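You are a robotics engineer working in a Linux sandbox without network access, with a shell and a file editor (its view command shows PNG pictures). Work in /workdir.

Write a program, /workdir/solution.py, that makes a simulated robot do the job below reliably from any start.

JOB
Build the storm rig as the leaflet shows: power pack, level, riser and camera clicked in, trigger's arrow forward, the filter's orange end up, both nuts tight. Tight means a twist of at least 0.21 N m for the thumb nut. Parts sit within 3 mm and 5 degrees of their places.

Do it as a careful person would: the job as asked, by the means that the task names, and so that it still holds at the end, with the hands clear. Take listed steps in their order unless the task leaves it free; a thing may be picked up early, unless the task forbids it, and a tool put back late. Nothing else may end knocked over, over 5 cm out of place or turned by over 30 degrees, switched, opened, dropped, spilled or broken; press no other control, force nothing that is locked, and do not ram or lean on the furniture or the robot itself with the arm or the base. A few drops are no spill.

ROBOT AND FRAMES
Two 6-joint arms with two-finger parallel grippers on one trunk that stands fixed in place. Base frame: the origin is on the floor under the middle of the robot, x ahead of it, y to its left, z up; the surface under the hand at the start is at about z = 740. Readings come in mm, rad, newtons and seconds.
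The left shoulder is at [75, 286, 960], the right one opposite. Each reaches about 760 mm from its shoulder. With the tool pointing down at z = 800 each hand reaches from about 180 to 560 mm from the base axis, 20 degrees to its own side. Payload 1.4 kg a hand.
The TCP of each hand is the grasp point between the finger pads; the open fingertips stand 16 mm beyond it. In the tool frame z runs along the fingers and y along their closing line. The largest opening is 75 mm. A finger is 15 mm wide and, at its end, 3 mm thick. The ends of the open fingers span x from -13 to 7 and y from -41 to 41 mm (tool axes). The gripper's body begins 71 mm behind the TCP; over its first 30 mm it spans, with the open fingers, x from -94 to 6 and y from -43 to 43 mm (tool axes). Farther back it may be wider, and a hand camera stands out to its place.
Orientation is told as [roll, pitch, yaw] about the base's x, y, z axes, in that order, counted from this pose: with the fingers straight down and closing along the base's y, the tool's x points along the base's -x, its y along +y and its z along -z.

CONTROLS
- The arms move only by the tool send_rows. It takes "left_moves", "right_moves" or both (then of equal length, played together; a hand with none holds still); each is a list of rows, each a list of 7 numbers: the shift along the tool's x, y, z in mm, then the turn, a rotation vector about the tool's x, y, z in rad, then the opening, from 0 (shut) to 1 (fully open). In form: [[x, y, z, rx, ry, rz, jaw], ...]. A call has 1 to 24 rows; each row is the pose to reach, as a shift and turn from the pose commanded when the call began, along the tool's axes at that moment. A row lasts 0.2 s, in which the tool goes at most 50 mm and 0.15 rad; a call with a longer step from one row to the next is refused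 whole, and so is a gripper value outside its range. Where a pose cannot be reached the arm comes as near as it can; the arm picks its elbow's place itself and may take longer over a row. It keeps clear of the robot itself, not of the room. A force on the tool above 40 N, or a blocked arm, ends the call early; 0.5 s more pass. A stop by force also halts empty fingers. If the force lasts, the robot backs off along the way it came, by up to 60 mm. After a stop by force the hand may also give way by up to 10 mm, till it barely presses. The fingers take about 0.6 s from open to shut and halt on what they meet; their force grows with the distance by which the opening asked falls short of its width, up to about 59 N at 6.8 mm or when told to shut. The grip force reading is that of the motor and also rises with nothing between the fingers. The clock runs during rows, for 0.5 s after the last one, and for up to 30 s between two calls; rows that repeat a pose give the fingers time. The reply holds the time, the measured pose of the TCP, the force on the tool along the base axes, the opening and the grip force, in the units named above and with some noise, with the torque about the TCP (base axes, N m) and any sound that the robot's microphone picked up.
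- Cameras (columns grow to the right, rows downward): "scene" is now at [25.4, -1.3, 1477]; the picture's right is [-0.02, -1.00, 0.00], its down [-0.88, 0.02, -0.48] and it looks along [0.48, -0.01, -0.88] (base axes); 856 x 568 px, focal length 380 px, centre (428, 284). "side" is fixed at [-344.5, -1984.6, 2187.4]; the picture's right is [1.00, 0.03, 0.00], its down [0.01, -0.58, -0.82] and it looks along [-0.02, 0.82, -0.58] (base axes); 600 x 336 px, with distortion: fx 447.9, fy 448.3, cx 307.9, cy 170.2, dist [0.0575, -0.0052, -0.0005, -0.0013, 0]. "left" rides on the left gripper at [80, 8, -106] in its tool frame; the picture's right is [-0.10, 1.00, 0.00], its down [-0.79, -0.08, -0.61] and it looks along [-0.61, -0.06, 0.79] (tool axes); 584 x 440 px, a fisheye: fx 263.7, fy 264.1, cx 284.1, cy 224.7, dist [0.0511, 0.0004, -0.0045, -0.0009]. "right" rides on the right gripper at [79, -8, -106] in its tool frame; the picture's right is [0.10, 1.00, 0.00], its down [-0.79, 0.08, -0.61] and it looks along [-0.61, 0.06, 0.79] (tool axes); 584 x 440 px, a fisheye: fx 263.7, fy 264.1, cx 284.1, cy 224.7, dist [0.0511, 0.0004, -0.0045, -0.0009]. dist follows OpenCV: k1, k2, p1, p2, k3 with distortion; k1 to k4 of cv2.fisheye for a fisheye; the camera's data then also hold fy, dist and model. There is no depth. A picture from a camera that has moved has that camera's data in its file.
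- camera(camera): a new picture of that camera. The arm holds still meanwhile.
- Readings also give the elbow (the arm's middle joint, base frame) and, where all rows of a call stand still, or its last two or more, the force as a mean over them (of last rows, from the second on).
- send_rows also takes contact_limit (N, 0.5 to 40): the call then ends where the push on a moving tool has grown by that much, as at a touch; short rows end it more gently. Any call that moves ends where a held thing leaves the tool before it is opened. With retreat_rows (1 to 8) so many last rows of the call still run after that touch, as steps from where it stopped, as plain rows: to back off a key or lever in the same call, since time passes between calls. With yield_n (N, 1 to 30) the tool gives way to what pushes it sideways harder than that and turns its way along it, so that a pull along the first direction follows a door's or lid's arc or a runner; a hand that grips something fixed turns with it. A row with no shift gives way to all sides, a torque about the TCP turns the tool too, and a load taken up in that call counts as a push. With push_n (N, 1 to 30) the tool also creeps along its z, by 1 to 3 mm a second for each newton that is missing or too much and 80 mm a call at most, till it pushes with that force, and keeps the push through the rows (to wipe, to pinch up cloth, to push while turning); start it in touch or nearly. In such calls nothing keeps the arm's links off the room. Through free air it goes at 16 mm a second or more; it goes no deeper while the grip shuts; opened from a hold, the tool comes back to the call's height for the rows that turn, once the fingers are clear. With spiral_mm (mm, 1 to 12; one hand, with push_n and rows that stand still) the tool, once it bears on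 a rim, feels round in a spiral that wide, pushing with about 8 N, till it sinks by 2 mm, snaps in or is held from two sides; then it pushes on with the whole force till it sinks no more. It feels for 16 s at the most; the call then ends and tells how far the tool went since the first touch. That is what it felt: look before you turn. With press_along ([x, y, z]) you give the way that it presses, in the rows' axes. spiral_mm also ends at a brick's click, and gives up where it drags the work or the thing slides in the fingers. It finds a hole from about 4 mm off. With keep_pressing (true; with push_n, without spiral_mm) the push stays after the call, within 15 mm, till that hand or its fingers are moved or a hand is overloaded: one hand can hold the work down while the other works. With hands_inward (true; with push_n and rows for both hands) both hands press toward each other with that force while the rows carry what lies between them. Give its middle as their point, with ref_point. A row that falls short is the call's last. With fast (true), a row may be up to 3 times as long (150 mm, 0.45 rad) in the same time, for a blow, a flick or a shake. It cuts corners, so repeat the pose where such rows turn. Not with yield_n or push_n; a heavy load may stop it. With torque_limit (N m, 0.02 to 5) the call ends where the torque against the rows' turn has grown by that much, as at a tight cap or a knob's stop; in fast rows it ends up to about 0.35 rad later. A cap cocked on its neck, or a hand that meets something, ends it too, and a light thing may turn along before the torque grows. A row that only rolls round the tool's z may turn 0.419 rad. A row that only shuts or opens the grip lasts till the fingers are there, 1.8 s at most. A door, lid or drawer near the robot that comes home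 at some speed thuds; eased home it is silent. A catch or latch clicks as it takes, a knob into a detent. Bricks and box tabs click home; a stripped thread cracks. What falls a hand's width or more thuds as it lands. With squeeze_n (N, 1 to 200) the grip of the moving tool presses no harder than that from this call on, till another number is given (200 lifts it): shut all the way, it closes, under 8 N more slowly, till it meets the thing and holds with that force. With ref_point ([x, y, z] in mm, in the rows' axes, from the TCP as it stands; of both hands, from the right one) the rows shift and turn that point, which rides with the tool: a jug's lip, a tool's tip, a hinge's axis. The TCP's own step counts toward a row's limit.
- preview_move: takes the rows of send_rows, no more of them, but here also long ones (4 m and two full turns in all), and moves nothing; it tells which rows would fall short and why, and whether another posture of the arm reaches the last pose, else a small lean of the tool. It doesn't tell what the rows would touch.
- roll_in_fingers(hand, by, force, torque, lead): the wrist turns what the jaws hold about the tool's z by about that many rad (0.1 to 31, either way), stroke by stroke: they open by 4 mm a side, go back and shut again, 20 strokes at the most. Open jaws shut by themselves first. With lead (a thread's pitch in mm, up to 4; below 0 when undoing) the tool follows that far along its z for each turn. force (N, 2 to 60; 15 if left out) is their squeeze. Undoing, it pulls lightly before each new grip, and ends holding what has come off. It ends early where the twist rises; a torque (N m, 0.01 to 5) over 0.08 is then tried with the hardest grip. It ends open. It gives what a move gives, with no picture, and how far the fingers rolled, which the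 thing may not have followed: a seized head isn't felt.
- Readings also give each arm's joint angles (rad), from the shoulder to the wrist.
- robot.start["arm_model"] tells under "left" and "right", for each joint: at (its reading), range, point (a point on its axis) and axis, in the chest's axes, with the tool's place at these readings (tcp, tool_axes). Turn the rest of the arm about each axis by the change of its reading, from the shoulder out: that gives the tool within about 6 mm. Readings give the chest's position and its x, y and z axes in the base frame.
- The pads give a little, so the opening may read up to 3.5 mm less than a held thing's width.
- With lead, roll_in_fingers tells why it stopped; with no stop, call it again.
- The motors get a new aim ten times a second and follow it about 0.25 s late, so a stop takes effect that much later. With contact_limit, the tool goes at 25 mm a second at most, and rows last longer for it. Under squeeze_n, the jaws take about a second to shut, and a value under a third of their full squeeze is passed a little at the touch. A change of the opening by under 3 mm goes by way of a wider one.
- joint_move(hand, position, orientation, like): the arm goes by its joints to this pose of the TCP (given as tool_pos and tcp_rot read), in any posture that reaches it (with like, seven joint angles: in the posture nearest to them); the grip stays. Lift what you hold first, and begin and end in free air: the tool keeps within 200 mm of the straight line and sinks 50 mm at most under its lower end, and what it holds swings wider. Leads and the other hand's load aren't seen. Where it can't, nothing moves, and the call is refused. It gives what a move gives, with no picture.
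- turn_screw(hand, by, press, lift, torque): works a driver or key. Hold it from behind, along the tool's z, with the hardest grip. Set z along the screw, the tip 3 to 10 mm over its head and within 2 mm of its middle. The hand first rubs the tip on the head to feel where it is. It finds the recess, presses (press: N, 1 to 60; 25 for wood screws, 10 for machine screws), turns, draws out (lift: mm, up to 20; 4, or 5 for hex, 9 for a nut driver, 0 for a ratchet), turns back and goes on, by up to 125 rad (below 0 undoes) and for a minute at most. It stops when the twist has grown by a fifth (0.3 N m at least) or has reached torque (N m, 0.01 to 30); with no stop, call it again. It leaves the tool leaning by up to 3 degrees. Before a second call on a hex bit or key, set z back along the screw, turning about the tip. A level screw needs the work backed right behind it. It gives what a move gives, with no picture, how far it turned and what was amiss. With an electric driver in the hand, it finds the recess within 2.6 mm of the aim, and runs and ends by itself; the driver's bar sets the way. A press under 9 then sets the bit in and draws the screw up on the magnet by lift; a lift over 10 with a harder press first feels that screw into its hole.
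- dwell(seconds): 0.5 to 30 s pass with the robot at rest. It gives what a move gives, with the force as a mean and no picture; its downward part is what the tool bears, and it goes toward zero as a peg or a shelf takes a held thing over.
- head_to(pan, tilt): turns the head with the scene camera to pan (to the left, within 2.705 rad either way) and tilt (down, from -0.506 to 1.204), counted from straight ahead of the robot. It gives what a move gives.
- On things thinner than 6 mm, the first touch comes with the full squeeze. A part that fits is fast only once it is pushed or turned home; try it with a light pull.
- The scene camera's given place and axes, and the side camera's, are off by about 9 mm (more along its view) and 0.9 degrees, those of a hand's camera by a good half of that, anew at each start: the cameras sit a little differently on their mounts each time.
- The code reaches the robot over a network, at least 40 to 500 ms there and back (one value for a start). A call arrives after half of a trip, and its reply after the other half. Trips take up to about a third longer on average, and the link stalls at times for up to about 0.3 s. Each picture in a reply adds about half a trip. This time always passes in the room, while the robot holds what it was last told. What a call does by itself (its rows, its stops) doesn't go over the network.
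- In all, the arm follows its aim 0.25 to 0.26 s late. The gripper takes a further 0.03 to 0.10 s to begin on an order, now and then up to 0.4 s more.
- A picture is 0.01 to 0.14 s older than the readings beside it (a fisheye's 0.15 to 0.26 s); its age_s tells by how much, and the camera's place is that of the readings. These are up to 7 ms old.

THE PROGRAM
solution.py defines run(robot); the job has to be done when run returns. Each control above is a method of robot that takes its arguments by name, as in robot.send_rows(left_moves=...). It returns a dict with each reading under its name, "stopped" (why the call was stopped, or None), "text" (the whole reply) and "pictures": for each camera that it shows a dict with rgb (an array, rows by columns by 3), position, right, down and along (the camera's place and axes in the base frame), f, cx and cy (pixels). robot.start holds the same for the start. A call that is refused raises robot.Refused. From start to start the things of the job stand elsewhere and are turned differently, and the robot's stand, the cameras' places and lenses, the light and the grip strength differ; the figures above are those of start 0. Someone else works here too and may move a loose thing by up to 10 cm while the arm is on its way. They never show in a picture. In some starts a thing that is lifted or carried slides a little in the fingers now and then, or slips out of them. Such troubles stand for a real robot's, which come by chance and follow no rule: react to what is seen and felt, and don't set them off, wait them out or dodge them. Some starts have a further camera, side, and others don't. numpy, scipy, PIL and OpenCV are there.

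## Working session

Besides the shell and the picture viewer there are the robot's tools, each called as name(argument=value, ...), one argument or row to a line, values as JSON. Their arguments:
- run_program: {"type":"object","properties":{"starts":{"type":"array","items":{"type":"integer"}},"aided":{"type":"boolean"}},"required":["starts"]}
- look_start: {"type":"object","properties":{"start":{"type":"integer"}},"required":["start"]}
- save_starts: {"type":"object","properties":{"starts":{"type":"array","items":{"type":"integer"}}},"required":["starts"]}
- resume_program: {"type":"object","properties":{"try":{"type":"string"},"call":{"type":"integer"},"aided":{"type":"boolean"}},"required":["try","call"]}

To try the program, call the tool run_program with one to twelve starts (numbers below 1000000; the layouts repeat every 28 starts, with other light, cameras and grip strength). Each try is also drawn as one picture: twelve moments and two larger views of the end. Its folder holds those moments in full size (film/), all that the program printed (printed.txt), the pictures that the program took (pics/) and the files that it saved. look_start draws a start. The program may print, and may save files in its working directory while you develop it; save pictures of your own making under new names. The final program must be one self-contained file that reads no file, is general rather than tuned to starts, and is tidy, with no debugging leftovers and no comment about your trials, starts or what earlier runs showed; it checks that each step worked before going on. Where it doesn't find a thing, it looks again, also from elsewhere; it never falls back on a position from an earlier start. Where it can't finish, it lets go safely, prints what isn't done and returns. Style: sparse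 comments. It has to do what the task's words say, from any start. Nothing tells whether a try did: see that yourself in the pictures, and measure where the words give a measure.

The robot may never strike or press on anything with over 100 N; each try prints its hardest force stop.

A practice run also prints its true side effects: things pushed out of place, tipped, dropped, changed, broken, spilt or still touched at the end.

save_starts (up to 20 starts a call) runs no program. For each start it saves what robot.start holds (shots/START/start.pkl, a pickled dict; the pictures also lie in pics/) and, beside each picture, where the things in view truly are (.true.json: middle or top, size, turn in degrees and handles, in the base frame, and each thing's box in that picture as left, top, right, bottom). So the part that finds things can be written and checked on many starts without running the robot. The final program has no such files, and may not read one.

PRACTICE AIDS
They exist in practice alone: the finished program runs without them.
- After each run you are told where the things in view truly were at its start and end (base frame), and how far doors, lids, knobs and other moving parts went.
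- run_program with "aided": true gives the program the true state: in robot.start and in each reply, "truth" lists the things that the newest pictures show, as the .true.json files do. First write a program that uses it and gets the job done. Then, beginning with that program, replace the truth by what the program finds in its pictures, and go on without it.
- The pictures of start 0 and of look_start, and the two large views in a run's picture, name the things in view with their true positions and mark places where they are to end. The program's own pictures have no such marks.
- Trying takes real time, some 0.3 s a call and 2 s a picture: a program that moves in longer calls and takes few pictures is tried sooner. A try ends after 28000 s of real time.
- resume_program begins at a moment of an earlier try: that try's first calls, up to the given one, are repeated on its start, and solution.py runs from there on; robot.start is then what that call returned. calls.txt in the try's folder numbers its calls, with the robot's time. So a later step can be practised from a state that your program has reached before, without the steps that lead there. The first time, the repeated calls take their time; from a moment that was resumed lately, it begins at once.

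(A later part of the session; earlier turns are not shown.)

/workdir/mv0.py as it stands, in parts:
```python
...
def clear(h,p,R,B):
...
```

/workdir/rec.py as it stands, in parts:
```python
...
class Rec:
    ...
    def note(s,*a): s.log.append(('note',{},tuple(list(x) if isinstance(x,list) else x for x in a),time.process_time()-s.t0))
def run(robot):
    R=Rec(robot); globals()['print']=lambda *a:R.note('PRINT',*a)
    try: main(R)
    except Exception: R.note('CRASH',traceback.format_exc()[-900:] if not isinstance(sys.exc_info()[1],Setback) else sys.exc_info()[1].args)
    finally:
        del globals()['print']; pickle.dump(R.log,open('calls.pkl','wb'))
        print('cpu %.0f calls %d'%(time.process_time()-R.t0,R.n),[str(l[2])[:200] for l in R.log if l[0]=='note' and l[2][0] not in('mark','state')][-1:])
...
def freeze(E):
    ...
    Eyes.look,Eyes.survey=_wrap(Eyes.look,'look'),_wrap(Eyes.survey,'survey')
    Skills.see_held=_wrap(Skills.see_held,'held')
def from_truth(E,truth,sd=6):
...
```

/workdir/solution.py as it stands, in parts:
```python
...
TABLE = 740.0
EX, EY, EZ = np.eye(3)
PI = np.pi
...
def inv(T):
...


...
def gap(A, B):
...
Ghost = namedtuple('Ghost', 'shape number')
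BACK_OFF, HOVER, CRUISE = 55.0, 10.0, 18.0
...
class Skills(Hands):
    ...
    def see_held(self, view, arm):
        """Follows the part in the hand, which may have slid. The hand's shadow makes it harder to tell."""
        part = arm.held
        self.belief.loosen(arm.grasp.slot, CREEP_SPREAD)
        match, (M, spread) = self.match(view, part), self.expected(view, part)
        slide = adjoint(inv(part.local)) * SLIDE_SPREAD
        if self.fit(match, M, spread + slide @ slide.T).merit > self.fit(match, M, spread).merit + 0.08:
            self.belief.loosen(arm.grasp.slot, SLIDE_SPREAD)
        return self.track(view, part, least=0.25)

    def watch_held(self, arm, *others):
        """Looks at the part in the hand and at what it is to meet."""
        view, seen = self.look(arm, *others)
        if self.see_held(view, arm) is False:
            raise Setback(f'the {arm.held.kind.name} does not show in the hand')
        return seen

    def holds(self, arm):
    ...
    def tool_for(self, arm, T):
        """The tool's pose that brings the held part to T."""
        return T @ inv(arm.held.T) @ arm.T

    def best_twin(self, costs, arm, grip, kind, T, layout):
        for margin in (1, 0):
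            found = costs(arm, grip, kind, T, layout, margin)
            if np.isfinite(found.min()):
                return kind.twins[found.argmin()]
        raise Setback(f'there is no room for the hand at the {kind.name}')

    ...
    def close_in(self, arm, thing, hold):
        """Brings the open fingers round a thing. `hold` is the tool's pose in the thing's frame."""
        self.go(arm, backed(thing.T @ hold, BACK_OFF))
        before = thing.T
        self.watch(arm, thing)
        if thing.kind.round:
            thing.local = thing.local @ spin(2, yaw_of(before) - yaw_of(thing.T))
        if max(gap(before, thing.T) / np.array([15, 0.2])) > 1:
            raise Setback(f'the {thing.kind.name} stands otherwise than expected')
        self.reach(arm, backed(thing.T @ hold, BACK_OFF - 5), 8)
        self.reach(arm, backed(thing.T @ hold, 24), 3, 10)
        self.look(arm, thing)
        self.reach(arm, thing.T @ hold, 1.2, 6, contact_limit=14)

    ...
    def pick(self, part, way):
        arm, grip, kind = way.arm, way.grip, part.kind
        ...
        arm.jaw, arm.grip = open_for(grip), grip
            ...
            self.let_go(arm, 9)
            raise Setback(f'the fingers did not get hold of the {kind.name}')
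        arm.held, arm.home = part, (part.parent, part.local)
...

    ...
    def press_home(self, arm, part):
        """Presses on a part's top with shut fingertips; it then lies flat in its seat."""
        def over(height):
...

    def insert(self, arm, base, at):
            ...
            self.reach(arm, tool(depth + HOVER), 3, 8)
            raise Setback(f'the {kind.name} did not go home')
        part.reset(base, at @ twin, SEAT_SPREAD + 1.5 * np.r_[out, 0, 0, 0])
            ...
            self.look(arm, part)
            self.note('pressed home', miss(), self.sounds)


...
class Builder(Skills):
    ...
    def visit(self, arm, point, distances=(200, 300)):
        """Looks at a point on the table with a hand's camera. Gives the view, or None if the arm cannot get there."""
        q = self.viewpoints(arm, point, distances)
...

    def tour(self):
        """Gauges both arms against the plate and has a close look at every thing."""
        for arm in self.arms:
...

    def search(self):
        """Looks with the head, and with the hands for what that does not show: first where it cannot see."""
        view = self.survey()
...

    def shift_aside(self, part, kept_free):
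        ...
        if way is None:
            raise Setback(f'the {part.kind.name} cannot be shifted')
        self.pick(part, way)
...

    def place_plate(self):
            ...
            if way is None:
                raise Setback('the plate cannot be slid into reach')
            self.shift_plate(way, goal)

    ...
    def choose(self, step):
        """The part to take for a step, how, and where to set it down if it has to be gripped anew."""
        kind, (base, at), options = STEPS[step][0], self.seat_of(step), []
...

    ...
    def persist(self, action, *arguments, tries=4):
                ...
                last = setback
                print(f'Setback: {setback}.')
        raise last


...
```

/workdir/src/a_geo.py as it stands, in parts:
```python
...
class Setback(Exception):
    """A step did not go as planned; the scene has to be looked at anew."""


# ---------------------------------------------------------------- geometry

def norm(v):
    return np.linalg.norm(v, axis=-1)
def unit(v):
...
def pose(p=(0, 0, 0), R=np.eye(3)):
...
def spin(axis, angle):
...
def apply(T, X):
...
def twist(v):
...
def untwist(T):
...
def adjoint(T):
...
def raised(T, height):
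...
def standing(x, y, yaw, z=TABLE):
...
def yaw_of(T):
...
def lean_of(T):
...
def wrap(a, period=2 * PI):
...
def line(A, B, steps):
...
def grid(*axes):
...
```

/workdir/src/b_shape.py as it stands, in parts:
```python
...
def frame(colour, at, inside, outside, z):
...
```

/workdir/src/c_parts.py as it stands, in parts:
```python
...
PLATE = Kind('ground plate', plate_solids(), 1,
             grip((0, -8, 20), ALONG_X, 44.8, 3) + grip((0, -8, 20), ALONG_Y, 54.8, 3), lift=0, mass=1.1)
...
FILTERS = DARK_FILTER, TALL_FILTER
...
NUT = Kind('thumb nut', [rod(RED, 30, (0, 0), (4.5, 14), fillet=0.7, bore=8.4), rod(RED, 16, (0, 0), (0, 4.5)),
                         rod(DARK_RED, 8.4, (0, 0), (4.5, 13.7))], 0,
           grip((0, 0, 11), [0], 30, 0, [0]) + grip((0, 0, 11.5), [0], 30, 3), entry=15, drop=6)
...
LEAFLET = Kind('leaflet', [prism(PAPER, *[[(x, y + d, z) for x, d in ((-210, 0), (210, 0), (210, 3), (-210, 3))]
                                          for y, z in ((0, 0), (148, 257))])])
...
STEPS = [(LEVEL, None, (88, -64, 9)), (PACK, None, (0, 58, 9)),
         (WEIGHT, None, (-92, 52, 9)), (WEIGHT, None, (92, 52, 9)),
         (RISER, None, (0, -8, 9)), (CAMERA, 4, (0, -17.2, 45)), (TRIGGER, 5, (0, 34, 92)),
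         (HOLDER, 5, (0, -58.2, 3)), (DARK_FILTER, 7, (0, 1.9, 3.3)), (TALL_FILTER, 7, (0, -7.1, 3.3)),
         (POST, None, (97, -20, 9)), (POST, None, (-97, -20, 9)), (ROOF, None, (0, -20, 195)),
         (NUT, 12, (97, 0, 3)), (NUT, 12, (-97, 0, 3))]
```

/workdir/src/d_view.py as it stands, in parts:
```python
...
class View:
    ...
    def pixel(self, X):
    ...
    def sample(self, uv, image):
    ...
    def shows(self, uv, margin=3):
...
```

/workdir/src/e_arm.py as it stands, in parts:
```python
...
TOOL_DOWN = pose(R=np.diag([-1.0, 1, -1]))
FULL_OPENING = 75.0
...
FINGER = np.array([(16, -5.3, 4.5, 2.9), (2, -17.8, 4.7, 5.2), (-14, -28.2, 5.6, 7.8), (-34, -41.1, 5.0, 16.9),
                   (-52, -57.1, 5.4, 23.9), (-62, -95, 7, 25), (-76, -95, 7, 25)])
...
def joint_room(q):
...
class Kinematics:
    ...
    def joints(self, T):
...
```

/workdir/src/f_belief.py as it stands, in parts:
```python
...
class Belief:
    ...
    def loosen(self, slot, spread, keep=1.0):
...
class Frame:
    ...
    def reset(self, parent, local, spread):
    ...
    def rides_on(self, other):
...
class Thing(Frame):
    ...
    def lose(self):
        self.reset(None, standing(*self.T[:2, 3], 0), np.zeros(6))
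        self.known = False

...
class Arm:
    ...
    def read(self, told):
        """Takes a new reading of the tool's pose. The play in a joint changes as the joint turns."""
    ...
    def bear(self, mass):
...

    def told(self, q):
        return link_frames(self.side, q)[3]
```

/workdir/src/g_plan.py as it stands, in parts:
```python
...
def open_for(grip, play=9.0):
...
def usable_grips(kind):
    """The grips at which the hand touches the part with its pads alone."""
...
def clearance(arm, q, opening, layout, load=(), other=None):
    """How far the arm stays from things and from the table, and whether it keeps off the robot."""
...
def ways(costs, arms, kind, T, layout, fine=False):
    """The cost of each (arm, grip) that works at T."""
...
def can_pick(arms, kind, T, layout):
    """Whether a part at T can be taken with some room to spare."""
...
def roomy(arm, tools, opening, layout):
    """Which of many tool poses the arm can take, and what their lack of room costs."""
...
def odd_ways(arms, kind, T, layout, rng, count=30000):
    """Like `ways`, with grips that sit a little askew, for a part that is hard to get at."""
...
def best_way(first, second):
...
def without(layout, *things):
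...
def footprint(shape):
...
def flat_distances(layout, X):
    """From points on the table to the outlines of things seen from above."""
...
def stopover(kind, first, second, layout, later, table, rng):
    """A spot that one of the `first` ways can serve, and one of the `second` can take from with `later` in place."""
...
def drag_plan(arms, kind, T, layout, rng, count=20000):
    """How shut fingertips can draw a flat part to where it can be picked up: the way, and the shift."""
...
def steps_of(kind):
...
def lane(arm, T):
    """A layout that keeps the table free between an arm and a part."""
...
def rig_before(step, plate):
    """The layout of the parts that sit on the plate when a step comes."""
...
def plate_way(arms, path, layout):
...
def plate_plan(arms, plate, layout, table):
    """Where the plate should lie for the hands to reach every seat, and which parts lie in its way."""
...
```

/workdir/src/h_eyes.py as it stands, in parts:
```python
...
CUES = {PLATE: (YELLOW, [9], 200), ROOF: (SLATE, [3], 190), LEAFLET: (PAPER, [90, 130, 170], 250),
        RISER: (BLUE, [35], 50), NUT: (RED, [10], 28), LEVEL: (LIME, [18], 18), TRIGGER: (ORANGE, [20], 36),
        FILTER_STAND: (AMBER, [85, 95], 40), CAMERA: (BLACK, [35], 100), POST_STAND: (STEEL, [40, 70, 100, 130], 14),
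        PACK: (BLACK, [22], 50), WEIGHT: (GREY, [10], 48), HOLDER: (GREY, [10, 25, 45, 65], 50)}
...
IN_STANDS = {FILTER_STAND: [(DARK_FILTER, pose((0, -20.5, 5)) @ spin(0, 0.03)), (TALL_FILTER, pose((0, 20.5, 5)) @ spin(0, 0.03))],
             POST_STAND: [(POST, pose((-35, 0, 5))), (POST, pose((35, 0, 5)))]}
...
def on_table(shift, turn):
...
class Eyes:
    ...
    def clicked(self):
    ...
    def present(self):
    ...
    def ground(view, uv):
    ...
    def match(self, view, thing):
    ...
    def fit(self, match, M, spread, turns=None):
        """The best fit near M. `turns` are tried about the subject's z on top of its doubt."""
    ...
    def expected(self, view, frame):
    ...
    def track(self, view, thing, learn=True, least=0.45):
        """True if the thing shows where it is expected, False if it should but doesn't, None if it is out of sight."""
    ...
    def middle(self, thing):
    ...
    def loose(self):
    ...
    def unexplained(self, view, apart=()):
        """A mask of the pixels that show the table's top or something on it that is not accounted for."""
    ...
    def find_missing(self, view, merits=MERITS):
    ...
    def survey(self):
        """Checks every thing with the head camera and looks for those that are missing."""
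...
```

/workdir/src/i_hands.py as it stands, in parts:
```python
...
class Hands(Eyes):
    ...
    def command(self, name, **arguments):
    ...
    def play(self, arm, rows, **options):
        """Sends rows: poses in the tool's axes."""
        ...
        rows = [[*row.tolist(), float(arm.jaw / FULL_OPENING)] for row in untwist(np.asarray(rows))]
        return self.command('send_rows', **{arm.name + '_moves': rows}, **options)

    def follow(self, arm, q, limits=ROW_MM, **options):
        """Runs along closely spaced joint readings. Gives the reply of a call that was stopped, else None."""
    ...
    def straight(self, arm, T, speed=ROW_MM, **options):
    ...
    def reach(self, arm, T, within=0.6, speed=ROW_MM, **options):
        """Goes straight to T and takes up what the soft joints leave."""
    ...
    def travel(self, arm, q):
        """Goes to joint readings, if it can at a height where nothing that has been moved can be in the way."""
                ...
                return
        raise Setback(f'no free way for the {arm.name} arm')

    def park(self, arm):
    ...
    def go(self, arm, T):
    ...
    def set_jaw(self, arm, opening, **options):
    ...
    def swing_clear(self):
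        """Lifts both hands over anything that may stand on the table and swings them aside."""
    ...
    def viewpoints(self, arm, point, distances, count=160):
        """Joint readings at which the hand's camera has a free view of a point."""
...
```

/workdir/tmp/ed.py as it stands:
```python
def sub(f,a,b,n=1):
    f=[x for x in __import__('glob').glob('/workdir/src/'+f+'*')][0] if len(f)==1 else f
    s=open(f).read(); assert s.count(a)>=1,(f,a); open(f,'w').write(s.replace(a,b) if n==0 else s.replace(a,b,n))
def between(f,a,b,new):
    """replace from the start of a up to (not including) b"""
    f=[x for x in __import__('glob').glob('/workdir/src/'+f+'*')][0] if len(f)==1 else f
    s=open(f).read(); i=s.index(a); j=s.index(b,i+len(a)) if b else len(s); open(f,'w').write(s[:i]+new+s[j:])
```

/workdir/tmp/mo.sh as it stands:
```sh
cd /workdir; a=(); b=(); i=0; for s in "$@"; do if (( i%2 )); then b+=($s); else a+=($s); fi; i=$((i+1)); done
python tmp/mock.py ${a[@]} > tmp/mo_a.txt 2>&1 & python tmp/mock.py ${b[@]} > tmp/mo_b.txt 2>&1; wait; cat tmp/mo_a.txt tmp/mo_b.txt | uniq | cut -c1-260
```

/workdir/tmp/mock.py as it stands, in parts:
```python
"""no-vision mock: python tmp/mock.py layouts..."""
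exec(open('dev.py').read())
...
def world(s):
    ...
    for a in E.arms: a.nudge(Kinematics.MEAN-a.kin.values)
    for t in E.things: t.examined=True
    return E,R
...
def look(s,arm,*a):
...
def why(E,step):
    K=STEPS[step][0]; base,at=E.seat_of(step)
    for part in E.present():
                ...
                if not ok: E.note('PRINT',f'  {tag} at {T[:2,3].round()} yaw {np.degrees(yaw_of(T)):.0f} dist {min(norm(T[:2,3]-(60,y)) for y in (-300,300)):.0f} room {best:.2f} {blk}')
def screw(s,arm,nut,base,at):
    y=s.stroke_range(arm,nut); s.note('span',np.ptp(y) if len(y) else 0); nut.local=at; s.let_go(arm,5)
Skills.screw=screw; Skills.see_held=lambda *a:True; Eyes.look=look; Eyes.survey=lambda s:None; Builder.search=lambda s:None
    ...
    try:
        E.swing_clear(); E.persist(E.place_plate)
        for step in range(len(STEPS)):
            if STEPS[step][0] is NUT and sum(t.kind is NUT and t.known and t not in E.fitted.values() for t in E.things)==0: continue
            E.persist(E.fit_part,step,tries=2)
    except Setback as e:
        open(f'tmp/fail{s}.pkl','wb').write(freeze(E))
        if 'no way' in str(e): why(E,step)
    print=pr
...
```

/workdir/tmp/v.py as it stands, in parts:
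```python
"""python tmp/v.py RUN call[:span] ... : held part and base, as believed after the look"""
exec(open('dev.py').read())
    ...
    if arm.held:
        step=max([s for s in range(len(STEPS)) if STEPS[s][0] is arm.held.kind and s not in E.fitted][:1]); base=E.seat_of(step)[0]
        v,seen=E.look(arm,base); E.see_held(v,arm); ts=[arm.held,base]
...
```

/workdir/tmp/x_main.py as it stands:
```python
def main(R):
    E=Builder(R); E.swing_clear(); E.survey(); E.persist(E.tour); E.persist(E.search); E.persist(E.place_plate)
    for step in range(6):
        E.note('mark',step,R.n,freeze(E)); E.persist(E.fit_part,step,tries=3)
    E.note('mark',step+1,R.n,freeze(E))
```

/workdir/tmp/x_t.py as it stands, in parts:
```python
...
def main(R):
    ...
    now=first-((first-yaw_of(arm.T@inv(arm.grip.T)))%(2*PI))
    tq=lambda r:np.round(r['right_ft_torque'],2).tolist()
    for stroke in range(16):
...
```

```bash
cd /workdir && cp -r src tmp/src_bak1 && cat > src/j_skills.py <<'E'
# ---------------------------------------------------------------- handling parts

Seat = namedtuple('Seat', 'base at entry drop')
GRIP_SPREAD = np.array([1.0, 0.3, 1.0, 0.01, 0.015, 0.01])
CREEP_SPREAD = np.array([0.3, 0.05, 0.3, 0.002, 0.005, 0.002])
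SLIDE_SPREAD = np.array([5, 0.3, 5, 0.01, 0.15, 0.02])
SEAT_SPREAD = np.array([0.4, 0.4, 0.4, 0.006, 0.006, 0.012])
PITCH, THREAD, TIGHT = 1.25, 7.0, 0.29


def backed(T, distance):
    return T @ pose((0, 0, -distance))


class Skills(Hands):
    def see_held(self, view, arm):
        """Follows the part in the hand, which may have slid."""
        part = arm.held
        self.belief.loosen(arm.grasp.slot, CREEP_SPREAD)
        match, (M, spread) = self.match(view, part), self.expected(view, part)
        slide = adjoint(inv(part.local)) * SLIDE_SPREAD
        if self.fit(match, M, spread + slide @ slide.T).merit > self.fit(match, M, spread).merit + 0.08:
            self.belief.loosen(arm.grasp.slot, SLIDE_SPREAD)
        return self.track(view, part, least=0.3)

    def watch(self, arm, base=None, held=True):
        """Looks at the part in the hand and at what it is to meet."""
        before = base and base.T
        view, _ = self.look(arm, *filter(None, [base]))
        if held and self.see_held(view, arm) is False:
            raise Setback(f'the {arm.held.kind.name} does not show in the hand')
        if base and (base not in self.present() or norm(base.T[:3, 3] - before[:3, 3]) > 15):
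            raise Setback(f'the {base.kind.name} does not stand as expected')

    def tool_for(self, arm, T):
        """The tool's pose that brings the held part to T."""
        return T @ inv(arm.held.T) @ arm.T

    def best_twin(self, costs, arm, grip, kind, T, layout):
        for margin in (1, 0):
            found = costs(arm, grip, kind, T, layout, margin)
            if np.isfinite(found.min()):
                return kind.twins[found.argmin()]
        raise Setback(f'there is no room for the hand at the {kind.name}')

    def actual_grip(self, arm):
        return replace(arm.grip, T=inv(arm.held.T) @ arm.T)

    def held_twin(self, costs, arm, T, base=None):
        return self.best_twin(costs, arm, self.actual_grip(arm), arm.held.kind, T, self.layout(base))

    def close_in(self, arm, thing, hold):
        """Brings the open fingers round a thing. `hold` is the tool's pose in the thing's frame."""
        def check():
            seen = self.look(arm, thing)[1][thing]
            if thing.kind.round:
                thing.local = thing.local @ spin(2, yaw_of(before) - yaw_of(thing.T))
            if seen is False or max(gap(before, thing.T) / np.array([18, 0.2])) > 1:
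                raise Setback(f'the {thing.kind.name} does not stand as expected')
            q = arm.kin.joints(np.array([backed(thing.T @ hold, back) for back in (0, 15, 30)]))
            if clearance(arm, q, arm.jaw, without(self.layout(thing), thing))[0].min() < -5:
                raise Setback(f'something stands in the way to the {thing.kind.name}')
        before = thing.T
        self.go(arm, backed(thing.T @ hold, BACK_OFF))
        check()
        self.reach(arm, backed(thing.T @ hold, BACK_OFF - 5), 8)
        self.reach(arm, backed(thing.T @ hold, 26), 3, 10)
        check()
        if gap(arm.T, backed(thing.T @ hold, 26))[0] > 4:
            self.reach(arm, backed(thing.T @ hold, 26), 3, 10)
        self.reach(arm, thing.T @ hold, 1.2, 6, contact_limit=14)

    def back_off(self, arm, distance=BACK_OFF):
        path = line(arm.T, backed(arm.T, distance), int(distance))
        path = path[np.cumprod(joint_room(arm.kin.joints(path)) > 0) > 0]
        if len(path):
            self.straight(arm, path[-1], 14)

    def let_go(self, arm, play=4.0, distance=BACK_OFF):
        arm.held = None
        self.set_jaw(arm, open_for(arm.grip, play))
        arm.bear(0)
        self.back_off(arm, distance)

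    def take_hold(self, part, way):
        arm, grip, kind = way.arm, way.grip, part.kind
        hold = self.best_twin(pick_costs, arm, grip, kind, part.T, without(self.layout(part), part)) @ grip.T
        arm.jaw, arm.grip = open_for(grip), grip
        self.close_in(arm, part, hold)
        offset = untwist(inv(arm.T) @ part.T @ hold) * (1, 0, 1, 0, 1, 0)
        self.set_jaw(arm, 0)
        if not arm.holds():
            self.let_go(arm, 9)
            raise Setback(f'the fingers did not get hold of the {kind.name}')
        arm.held, arm.home, arm.aim = part, (part.parent, part.local), arm.told(arm.q)
        arm.grasp.reset(arm, twist(offset), GRIP_SPREAD * (1 if grip.fine else (1.5, 2, 1.5, 6, 2, 6)))
        part.reset(arm.grasp, inv(hold), np.zeros(6))
        arm.bear(kind.mass)

    def pick(self, part, way):
        self.take_hold(part, way)
        self.reach(way.arm, raised(way.arm.T, part.kind.lift + HOVER), 4, 8)

    def put_down(self, arm, spot):
        part = arm.held
        spot = spot @ self.held_twin(pick_costs, arm, spot)
        self.go(arm, self.tool_for(arm, raised(spot, 20)))
        self.watch(arm)
        if flat_distances(self.layout(part), apply(spot, footprint(part.shape))).min() < -2:
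            raise Setback(f'the spot for the {part.kind.name} is not free')
        self.reach(arm, self.tool_for(arm, raised(spot, 5)), 2, 8)
        self.straight(arm, self.tool_for(arm, raised(spot, -5)), 3, contact_limit=5)
        part.reset(None, standing(*part.T[:2, 3], yaw_of(part.T)), on_table(3, 0.04))
        part.setbacks.clear()
        self.let_go(arm, 8)
        self.look(arm, part)

    def slide_plate(self, way, goal):
        """The plate is too heavy to carry: the hand takes half of its weight and slides it."""
        arm, plate = way.arm, self.plate
        self.take_hold(plate, way)
        path = slide(plate.T, goal, int(max(gap(plate.T, goal) / np.array([40, 0.3]))) + 2)
        try:
            self.straight(arm, raised(arm.T, 8), 6)
            for T in path[1:]:
                self.straight(arm, self.tool_for(arm, standing(*T[:2, 3], yaw_of(T), plate.T[2, 3])), 10)
            self.reach(arm, self.tool_for(arm, standing(*goal[:2, 3], yaw_of(goal), plate.T[2, 3])), 4, 8)
            strain = inv(arm.aim) @ arm.told(arm.q)
            self.note('strain', untwist(strain) * np.r_[1, 1, 1, 57, 57, 57])
            self.play(arm, line(np.eye(4), strain, 12))
        finally:
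            plate.reset(None, standing(*plate.T[:2, 3], yaw_of(plate.T)), on_table(5, 0.05))
            plate.known = True
            self.let_go(arm, 8)
        self.look(arm, plate)

    def drag(self, part, way, shift):
        """Draws a flat part over the table with shut fingertips."""
        arm, before = way.arm, part.T
        arm.jaw = 0
        self.go(arm, raised(part.T @ way.grip.T, 25))
        for height in (12, 5):
            if not self.look(arm, part)[1][part] or norm(part.T[:3, 3] - before[:3, 3]) > 18:
                raise Setback(f'the {part.kind.name} does not stand as expected')
            self.reach(arm, pose(part.T[:3, 3] + height * EZ, before[:3, :3]) @ way.grip.T, 1.0, 6)
        self.straight(arm, raised(arm.T, -12), 3, contact_limit=4)
        self.press(arm, -EZ, 8)
        start = arm.T
        for share in np.linspace(0, 1, int(norm(shift) / 25) + 2)[1:]:
            self.straight(arm, pose(share * shift + (arm.T - start)[2, 3] * EZ) @ start, 6, push_n=8,
                          press_along=(-EZ @ arm.T[:3, :3]).tolist())
        part.reset(None, pose((arm.T - start)[:3, 3] * (1, 1, 0)) @ part.T, on_table(10, 0.1))
        self.reach(arm, raised(arm.T, 25), 5, 10)
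        self.look(arm, part)

    # -- fitting

    def press(self, arm, direction, force, rows=6, **options):
        along = direction @ arm.T[:3, :3]
        return self.play(arm, [np.eye(4)] * rows, push_n=force, press_along=along.tolist(), **options)

    def press_home(self, arm, part):
        """Presses on a part's top with shut fingertips; it then lies flat in its seat."""
        def over(height):
            return backed(pose(apply(part.T, part.kind.top) + height * EZ, turn), FINGER[0, 0])
        turn = arm.T[:3, :3]
        self.set_jaw(arm, 0)
        self.reach(arm, over(20), 3, 12)
        self.look(arm, part)
        self.reach(arm, over(8), 1.5, 8)
        self.straight(arm, over(-4), 3, contact_limit=5)
        for force in (12, 18, 24) if part.kind.clicks else (8,):
            if not self.clicked():
                self.press(arm, -EZ, force, 8)
        self.reach(arm, over(30), 6, 10)

    def insert(self, arm, seat):
        """Brings the held part into a seat, which lies at `at` in the frame of `base`, and leaves it there."""
        part, kind, (base, at, entry, drop) = arm.held, arm.held.kind, seat
        twin = self.held_twin(seat_costs, arm, base.T @ at, base)
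        depth, out, plain = norm(entry), unit(entry), kind not in FILTERS

        def tool(distance, up=0.0):
            return self.tool_for(arm, base.T @ at @ pose(distance * out + up * EZ) @ twin)

        def short():
            return (inv(base.T @ at) @ part.T)[:3, 3] @ out
        # A filter is seen edge-on, and only against a bright ground.
        self.go(arm, pose((0 if plain else -30) * base.T[:3, 1]) @ tool(depth + HOVER, 10))
        self.sounds.clear()
        self.watch(arm, base)
        if not plain:
            self.reach(arm, tool(depth + HOVER, 10), 3, 10)
        for height, within, speed in ((6, 1.0, 8), (2.5, 0.6, 4)):
            self.reach(arm, tool(depth + height), within, speed)
            self.watch(arm, base, plain)
        self.note('aimed', (inv(base.T @ at) @ part.T)[:3, 3])
        self.reach(arm, tool(depth + 2), 0.6, 4)
        try:
            self.straight(arm, tool(drop - 2), 3, contact_limit=6)
            self.note('lowered', (inv(base.T @ at) @ part.T)[:3, 3])
            if short() > max(depth - 3 - 0.1 * depth, drop + 3):
                self.press(arm, -base.T[:3, :3] @ out, 10, spiral_mm=3)
                self.note('spiral', (inv(base.T @ at) @ part.T)[:3, 3])
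            if not (drop or self.clicked()):
                self.press(arm, -base.T[:3, :3] @ out, 12, 8)
            self.watch(arm, base, plain)
            self.note('seen', (inv(base.T @ at) @ part.T)[:3, 3])
            if short() > drop + 4 and not self.clicked():
                raise Setback(f'the {kind.name} did not go home')
        except Setback:
            if arm.held and not self.clicked():
                self.reach(arm, pose((depth + HOVER - short()) * base.T[:3, :3] @ out) @ arm.T, 4, 8)
            if not (arm.held and self.clicked()):
                raise
        part.reset(base, at @ pose(short() * out * (kind is NUT)) @ twin, SEAT_SPREAD + 1.5 * np.r_[out, 0, 0, 0])
        self.let_go(arm, distance=NUT_BACK_OFF if kind is NUT else BACK_OFF)
        self.look(arm, part)
        self.note('left', (inv(base.T @ at) @ part.T)[:3, 3], self.sounds)
        if kind.top and (not self.clicked() if kind.clicks else short() > 1.5):
            self.press_home(arm, part)
            self.look(arm, part)
            self.note('pressed home', (inv(base.T @ at) @ part.T)[:3, 3], self.sounds)
        if not self.clicked() if kind.clicks else kind is not NUT and short() > 3.5:
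            raise Setback(f'the {kind.name} is not home')

    # -- screwing

    def twist_on(self, arm, rows):
        return float(np.dot(self.play(arm, rows)[arm.name + '_ft_torque'], -arm.T[:3, 2]))

    def stroke_range(self, arm, nut, grip):
        """The longest run of turns about a nut, clockwise, that the hand has room for."""
        yaws = np.arange(0, -4 * PI, -0.035)
        tools = pose(nut.T[:3, 3]) @ spin(2, yaws) @ grip.T
        free = set(roomy(arm, tools, open_for(grip, 5), without(self.layout(nut), nut))[0])
        runs = [list(run) for fits, run in itertools.groupby(range(len(yaws)), free.__contains__) if fits]
        return yaws[max(runs, key=len, default=[])]

    def snug(self, arm, tools, friction):
        """Turns on in small steps while the twist grows. True once the nut is tight."""
        twists = []
        for before, T in itertools.pairwise(arm.told(arm.kin.joints(tools))):
            twists.append(self.twist_on(arm, [inv(before) @ T] * 2) - friction)
            if len(twists) > 2 and np.mean(twists[-3:]) > TIGHT:
                self.note('snug', np.round(twists, 2).tolist())
                return True
            if len(twists) > 11 and np.mean(twists[-3:]) < 0.06:
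                break
        self.note('not snug', np.round(twists, 2).tolist())
        return False

    def screw(self, nut, seat):
        """Runs a nut down its stud stroke by stroke, and tightens it."""
        def tools(turns):
            return pose(nut.T[:3, 3]) @ spin(2, turns) @ grip.T

        def place():
            return np.abs(wrap(yaws - yaw_of(arm.T @ inv(grip.T)))).argmin()
        grip, frictions = usable_grips(NUT)[0], []
        arm, yaws = max(((arm, self.stroke_range(arm, nut, grip)) for arm in self.arms), key=lambda way: len(way[1]))
        if len(yaws) < 25:
            raise Setback('there is no room to turn the nut')
        arm.grip, arm.jaw = grip, open_for(grip, 5)
        above = raised(tools(yaws), NUT_BACK_OFF - 8)
        self.go(arm, above[np.minimum(joint_room(arm.kin.joints(above)), 0.15).argmax()])
        self.look(arm, nut)
        self.reach(arm, tools(yaws[place()]), 2, 6, contact_limit=10)
        for _ in range(int(3 * THREAD / PITCH * 2 * PI / np.ptp(yaws))):
            self.follow(arm, arm.kin.joints(tools(yaws[place()::-1])))
            if self.look(arm, nut)[1][nut] is False:
                nut.lose()
                raise Setback('the nut is not on its stud')
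            self.reach(arm, tools(yaws[0]), 1.2, 6)
            self.set_jaw(arm, 0)
            if not arm.holds():
                self.let_go(arm, 5, NUT_BACK_OFF)
                raise Setback('the fingers did not get hold of the nut')
            helix = raised(tools(yaws), (yaws - yaws[0]) * PITCH / (2 * PI) - 0.5)
            tight = False
            if self.follow(arm, arm.kin.joints(helix), torque_limit=0.12):
                tight = self.snug(arm, helix[place():], np.median(frictions or 0.08))
            else:
                frictions.append(self.twist_on(arm, [np.eye(4)]))
            nut.local = raised(nut.local, (yaws[place()] - yaws[0]) * PITCH / (2 * PI))
            self.belief.loosen(nut.slot, [0.3, 0.3, 0.4, 0, 0, 0])
            self.note('stroke', np.ptp(yaws), (inv(seat.at) @ nut.local)[:3, 3], np.round(frictions[-1:], 2).tolist())
            self.set_jaw(arm, open_for(grip, 5))
            if tight:
                self.back_off(arm, NUT_BACK_OFF)
                self.look(arm, nut)
                if (inv(seat.at) @ nut.local)[2, 3] > 3:
                    raise Setback('the nut binds before it bears on the roof')
                return
        raise Setback('the nut does not get tight')


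E
cat > src/k_job.py <<'E'
# ---------------------------------------------------------------- the job

class Builder(Skills):
    def __init__(self, robot):
        super().__init__(robot)
        self.fitted, self.done, self.attempt = {}, 0, None

    # -- looking round

    def visit(self, arm, point, distances=(200, 300)):
        """Looks at a point on the table with a hand's camera. Gives the view, or None if the arm cannot get there."""
        q = self.viewpoints(arm, point, distances)
        if not len(q):
            return None
        try:
            self.park(self.other(arm))
            self.travel(arm, q[np.argmin(norm(q - arm.q)[:6])])
        except NoWay:
            return None
        return self.look(arm)[0]

    def tour(self):
        """Gauges both arms against the plate and has a close look at every thing."""
        self.survey()
        if not self.plate.known:
            raise Setback('the plate does not show')
        for arm in self.arms:
            for jaw in (FULL_OPENING, 30):
                arm.jaw = jaw
                self.visit(arm, self.middle(self.plate), (260, 340))
            for thing in self.loose():
                if not thing.examined and thing.kind is not LEAFLET and (thing.T[1, 3] < -40) == (arm.side > 0):
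                    arm.jaw = self.rng.uniform(15, FULL_OPENING)
                    self.visit(arm, self.middle(thing))
        self.search()

    def search(self):
        """Looks with the head, and with the hands for what that does not show: first where it cannot see."""
        view = self.survey()
        points = grid(np.arange(max(self.table[0, 0], 170) + 20, 720, 40), np.arange(*self.table[:, 1], 40), [TABLE + 10])
        need = 1 + sum(8.0 * (norm(points - t.T[:3, 3]) < 90) for t in self.things if not t.known) + np.zeros(len(points))
        for _ in range(14):
            if view:
                uv, free = view.pixel(points), np.float32(self.unexplained(view))
                need *= np.where(view.shows(uv) & (view.sample(uv, free) > 0.5), 0.15, 1)
            need *= flat_distances(self.layout(), points) > 0
            if all(t.known for t in self.things):
                return
            near = norm(points[:, None] - points) < 110
            best = (near @ need).argmax()
            need[near[best]] *= 0.5
            arms = sorted(self.arms, key=lambda arm: arm.side * points[best, 1])
            view = self.visit(arms[0], points[best], (240, 380)) or self.visit(arms[1], points[best], (240, 380))
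            if view:
                self.find_missing(view, [0.6])

    # -- making room

    def pick_ways(self, part, layout):
        found = ways(pick_costs, self.arms, part.kind, part.T, layout)
        if min(found.values(), default=np.inf) > 5 and part.parent is None:
            found.update(odd_ways(self.arms, part.kind, part.T, layout, self.rng))
        return {key: cost + 1.5 * sum(part.setbacks[k] for k in key) for key, cost in found.items()}

    def easy_ways(self, kind):
        return {(arm, grip): 0 for arm in self.arms for grip in usable_grips(kind) if grip.cost < 0.2}

    def take_up(self, part, way):
        self.attempt = part, way
        self.pick(part, way)

    def shift_aside(self, part, later):
        """Sets a part where it stands clear of a later layout. False if there is no way to."""
        layout = without(self.layout(part), part)
        way, spot = stopover(part.kind, self.pick_ways(part, layout), self.easy_ways(part.kind), layout, later,
                             self.table, self.rng)
        self.note('aside', part.kind.name, way and way.cost)
        if way:
            self.take_up(part, way)
            self.put_down(way.arm, spot)
        return way is not None

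    def movable(self):
        return [t for t in self.loose() if t.kind.grips and t is not self.plate]

    def rig_for(self, part, plate=None):
        return rig_before(steps_of(part.kind)[-1], self.plate.T if plate is None else plate)

    def clear_the_rig(self):
        """Shifts the parts that could not be taken any more once the rig has grown beside them."""
        for part in self.movable():
            rig = self.rig_for(part)
            if can_pick(self.arms, part.kind, part.T, {}) and not can_pick(self.arms, part.kind, part.T, rig):
                self.shift_aside(part, rig)

    def get_at(self, part):
        """Draws a part nearer, or shifts a neighbour that bars the way to it. False if neither helps."""
        kind, layout = part.kind, without(self.layout(part), part)
        if part.parent is None and kind.top and kind.top[2] < 20:
            way, shift = drag_plan(self.arms, kind, part.T, layout, self.rng)
            if way:
                self.note('drag', kind.name, shift, way.cost)
                self.drag(part, way, shift)
                return True
        now = len(self.pick_ways(part, layout))
        for other in sorted(self.movable(), key=lambda t: -t.shape.reach):
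            if other is not part and norm(other.T[:3, 3] - part.T[:3, 3]) < 350:
                found = self.pick_ways(part, without(layout, other))
                if len(found) > now and self.shift_aside(other, {**self.rig_for(other),
                                                                 **lane(min(found, key=found.get)[0], part.T)}):
                    return True
        return False

    def place_plate(self):
        plate = self.plate
        self.empty_hands()
        goal, blockers = plate_plan(self.arms, plate, self.layout(), self.table)
        self.note('plate', plate.T[:2, 3], np.degrees(yaw_of(plate.T)), goal[:2, 3], np.degrees(yaw_of(goal)), [t.kind.name for t in blockers])
        swept = {Ghost(PLATE.shape, i): (T, 10) for i, T in enumerate(slide(plate.T, goal, 6))}
        for part in blockers:
            if not (part.known and self.shift_aside(part, {**swept, **self.rig_for(part, goal)})):
                raise Setback(f'the {part.kind.name} cannot be shifted')
        if max(gap(plate.T, goal) * np.array([1, 100])) > 5:
            way = plate_way(self.arms, slide(plate.T, goal, 9), without(self.layout(), plate))
            if way is None:
                raise Setback('the plate cannot be slid into reach')
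            self.slide_plate(way, goal)
            if max(gap(plate.T, goal) * np.array([1, 200])) > 20:
                raise Setback('the plate did not follow the hand')

    # -- the steps

    def seat_of(self, step):
        kind, under, at = STEPS[step]
        return Seat(self.plate if under is None else self.fitted[under], pose(at), kind.entry, kind.drop)

    def candidates(self, step):
        """The parts that may serve for a step; one that sits badly on the rig comes first."""
        parts = [t for t in self.present() if t.kind is STEPS[step][0] and t not in self.fitted.values()]
        return [t for t in parts if t.rides_on(self.plate)] or parts

    def choose(self, step):
        """The part to take for a step, how, and where to set it down if it has to be gripped anew."""
        kind, (base, at, _, _), options = STEPS[step][0], self.seat_of(step), []
        for part in self.candidates(step):
            layout = without(self.layout(part), part)
            first = self.pick_ways(part, layout)
            second = ways(seat_costs, self.arms, kind, base.T @ at, without(self.layout(base), part), True)
            way = best_way(first, second)
            if way:
                options.append((way.cost, part, way, None))
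            if kind in CUES and (way is None or way.cost > 4):
                way, spot = stopover(kind, first, second, layout, {}, self.table, self.rng)
                if way:
                    options.append((way.cost + 2, part, way, spot))
        return min(options, key=lambda option: option[0], default=[None] * 4)[1:]

    def fetch(self, step):
        """Gets the step's part into a hand, with a grip that serves at its seat."""
        name = STEPS[step][0].name
        if not self.candidates(step):
            raise Setback(f'no {name} is in sight')
        for _ in range(5):
            part, way, spot = self.choose(step)
            if way is None:
                if not any(self.get_at(part) for part in self.candidates(step)):
                    break
                continue
            self.note('step', step, name, way.arm.name, np.degrees(lean_of(way.grip.T @ TOOL_DOWN)).round(), round(way.cost, 1), spot is not None)
            self.take_up(part, way)
            if spot is None:
                return way.arm
            self.put_down(way.arm, spot)
        raise Setback(f'there is no way to bring a {name} to its place')

    def put_back(self, arm):
        """Returns the held part to its stand, or to a free spot on the table."""
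        part, (parent, local) = arm.held, arm.home
        if parent and parent.kind in IN_STANDS:
            return self.insert(arm, Seat(parent, local, (part.kind.lift - 8) * EZ, 0.0))
        spot = stopover(part.kind, {(arm, self.actual_grip(arm)): 0}, self.easy_ways(part.kind), self.layout(part),
                        self.rig_for(part), self.table, self.rng)[1]
        if spot is None and parent:
            raise Setback(f'there is no spot for the {part.kind.name}')
        self.put_down(arm, local if spot is None else spot)

    def empty_hands(self):
        for arm in self.arms:
            if arm.held:
                self.put_back(arm)

    def do_step(self, step):
        kind, seat = STEPS[step][0], self.seat_of(step)
        if not (step in self.fitted and self.fitted[step].known):
            self.fitted.pop(step, None)
            arm = next((arm for arm in self.arms if arm.held), None)
            if not (arm and arm.held.kind is kind and arm.grip.fine and arm.held.setbacks[arm.grip] < 2):
                self.empty_hands()
                self.clear_the_rig()
                arm = self.fetch(step)
            part = arm.held
            self.insert(arm, seat)
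            self.fitted[step] = part
        if kind is NUT:
            self.screw(self.fitted[step], seat)

    # -- setbacks

    def withdraw(self, arm):
        if clearance(arm, arm.q[None], arm.opening, self.layout())[0][0] < 12:
            self.back_off(arm, 30)
        self.park(arm)

    def recover(self):
        if self.attempt:
            part, way = self.attempt
            part.setbacks.update([way.arm, way.grip])
        if not any(arm.held for arm in self.arms):
            self.attempt = None
            for arm in self.arms:
                self.withdraw(arm)
            self.search()

    def persist(self, action, *arguments, tries=7):
        for attempt in range(tries):
            try:
                if attempt:
                    self.recover()
                action(*arguments)
                self.attempt = None
                return
            except Setback as setback:
                print(f'Setback: {setback}.')
        raise Setback('too many setbacks')

    def build(self):
        self.swing_clear()
        self.persist(self.tour)
        self.persist(self.place_plate)
        for step in range(len(STEPS)):
            self.persist(self.do_step, step)
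            self.done += 1

    def leave(self):
        """Lets go of what a hand still holds and takes both hands clear."""
        for arm in self.arms:
            for action in (self.put_back, self.put_back, self.release, self.withdraw, self.withdraw):
                try:
                    if arm.held or action == self.withdraw:
                        action(arm)
                except Setback as setback:
                    print(f'Setback: {setback}.')

    def release(self, arm):
        lowest = apply(arm.held.T, arm.held.shape.skin)[:, 2].min()
        try:
            self.straight(arm, raised(arm.T, TABLE - lowest - 3), 5, contact_limit=5)
        finally:
            self.let_go(arm, 8)


def run(robot):
    builder = Builder(robot)
    try:
        builder.build()
    except Setback as setback:
        print(f'Stopped: {setback}.')
    builder.leave()
    left = [kind.name for kind, _, _ in STEPS[builder.done:]]
    print('Not done: ' + ', '.join(left) + '.' if left else 'The storm rig is built.')
E
cat > tmp/e1.py <<'E'
exec(open('tmp/ed.py').read())
sub('a','''looked at anew."""
''','''looked at anew."""


class NoWay(Setback):
    """An arm finds no free way; it has not moved."""
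''')
sub('i',"raise Setback(f'no free way for the {arm.name} arm')","raise NoWay(f'there is no free way for the {arm.name} arm')")
sub('i',"""        return self.command('send_rows', **{arm.name + '_moves': rows}, **options)
""","""        reply = self.command('send_rows', **{arm.name + '_moves': rows}, **options)
        if arm.held and not arm.holds():
            part, arm.held, arm.jaw = arm.held, None, FULL_OPENING
            part.lose()
            arm.bear(0)
            raise Setback(f'the {part.kind.name} slipped out of the fingers')
        return reply
""")
sub('f',"standing(*self.T[:2, 3], 0)","standing(*self.T[:2, 3], yaw_of(self.T))")
sub('f',"    def told(self, q):","""    def holds(self):
        width = self.grip.width
        return max(width - (4.5 if self.grip.fine else 7), 0.35) < self.opening < width + (2.5 if self.grip.fine else 8)

    def told(self, q):""")
sub('rec.py',"def run(robot):","_run=run\ndef run(robot):")
sub('rec.py',"    Skills.see_held=","""    _do0=Builder.do_step
    def _do(s,step):
        if isinstance(s.robot,Rec): s.note('mark',step,s.robot.n,freeze(s))
        return _do0(s,step)
    Builder.do_step=_do
    Skills.see_held=""")
sub('tmp/mock.py',"""def screw(s,arm,nut,base,at):
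    y=s.stroke_range(arm,nut); s.note('span',np.ptp(y) if len(y) else 0); nut.local=at; s.let_go(arm,5)""","""def screw(s,nut,seat):
    y=max((s.stroke_range(arm,nut,usable_grips(NUT)[0]) for arm in s.arms),key=len); s.note('span',np.ptp(y) if len(y) else 0); nut.local=seat.at""")
sub('tmp/mock.py',"E.persist(E.fit_part,step,tries=2)","E.persist(E.do_step,step,tries=4)")
sub('tmp/mock.py',"if 'no way' in str(e): why(E,step)","why(E,len(E.fitted))")
sub('tmp/mock.py',"base,at=E.seat_of(step)","base,at,*_=E.seat_of(step)")
sub('tmp/mock.py',"t.examined=True","t.examined=True; t.setbacks=Counter()")
sub('tmp/mock.py',"        E.swing_clear();","        E.attempt=None; E.swing_clear();")
sub('tmp/v.py',"E.seat_of(step)[0]","E.seat_of(step).base")
E
python tmp/e1.py; echo "def main(R): _run(R)" > tmp/x_main.py; bash tmp/mo.sh 12 27 23 7 26 2 2>&1 | tail -30
```

```text
12  (417,-122,-85)->(380,-140,-85) ~nut ~nut lev:r0 pac:r38[9]> pac:r0 wei:l30 wei:r38 ris:r0 cam:r0 tri:r30> tri:r10 hol:r10 fil:r0 fil:r10 pos:l50 pos:l20 roo:r30 nut:r0 <4.2> nut:l0> nut:r0 <4.2> | 284c 2568r 128p 48s
23  (427,-69,-87)->(360,-20,-75) ~nut lev:r0 pac:r0 wei:r30 wei:l30 ris:r0 cam:r0 tri:r30 hol:r12 fil:r10 fil:r20 pos:l30 pos:l20 roo:l20 nut:l0> nut:r0 <4.2> nut:l0 
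    !!Setback: there is no free way for the left arm. nut:l0 
    !!Setback: there is no free way for the left arm. nut:l0[8] 
    !!Setback: there is no free way for the left arm. nut:l0[11] 
    !!Setback: there is no free way for the left arm. | 232c 2061r 109p 60s
26  (517,-157,-87)->(391,-140,-87)~nut ~nut lev:r0 pac:r0 wei:r0 wei:l49[15]> wei:r0 ~came ris:r60> ris:l30 cam:r0 tri:r10 hol:r65[12]> hol:r0 fil:r10 fil:r38 pos:l50[6] pos:l30 roo:l38 nut:r0 <4.2> nut:r44[9]> nut:r0 <1.5> | 290c 2575r 132p 58s
27  (539,-139,-87)->(391,-20,-87)~nut~weig ~nut ~weig lev:r0 pac:r56[11]> pac:r10 wei:r20 DRAGweig wei:l44 ris:r10 cam:r10 tri:r10 hol:r30> hol:r10 fil:r20 fil:r38 pos:l30 pos:l30 roo:l30 nut:r0 <4.2> nut:r0> nut:l0 <4.2> | 294c 2577r 131p 60s
7  (456,-106,-90)->(391,-20,-90)~roof ~roofX 
    !!Setback: the rain roof cannot be shifted. (456,-106,-90)->(391,-20,-90)~roof ~roofX 
    !!Setback: the rain roof cannot be shifted. | 2c 44r 0p 85s
2  (451,-119,-92)->(403,-140,-75) ~nut lev:r0 pac:l50[8]> pac:r0 wei:l20 DRAGweig wei:l44 ris:r0 cam:r20 tri:r20 hol:r0 fil:r0 fil:r10 pos:l60[7] pos:l20 roo:l38 nut:r0 <4.2> nut:r0 <4.2> | 245c 2163r 119p 42s
```

```bash
cd /workdir && wc -l src/*.py && ls
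```

```text
   110 src/a_geo.py
   185 src/b_shape.py
   150 src/c_parts.py
   278 src/d_view.py
   119 src/e_arm.py
   139 src/f_belief.py
   376 src/g_plan.py
   297 src/h_eyes.py
   124 src/i_hands.py
   297 src/j_skills.py
   270 src/k_job.py
  2345 total
dev.py
kin.py
mk.py
mkres.py
mv0.py
pics
rec.py
runs
shots
show.py
solution.py
src
start0
tmp
vis.py
```

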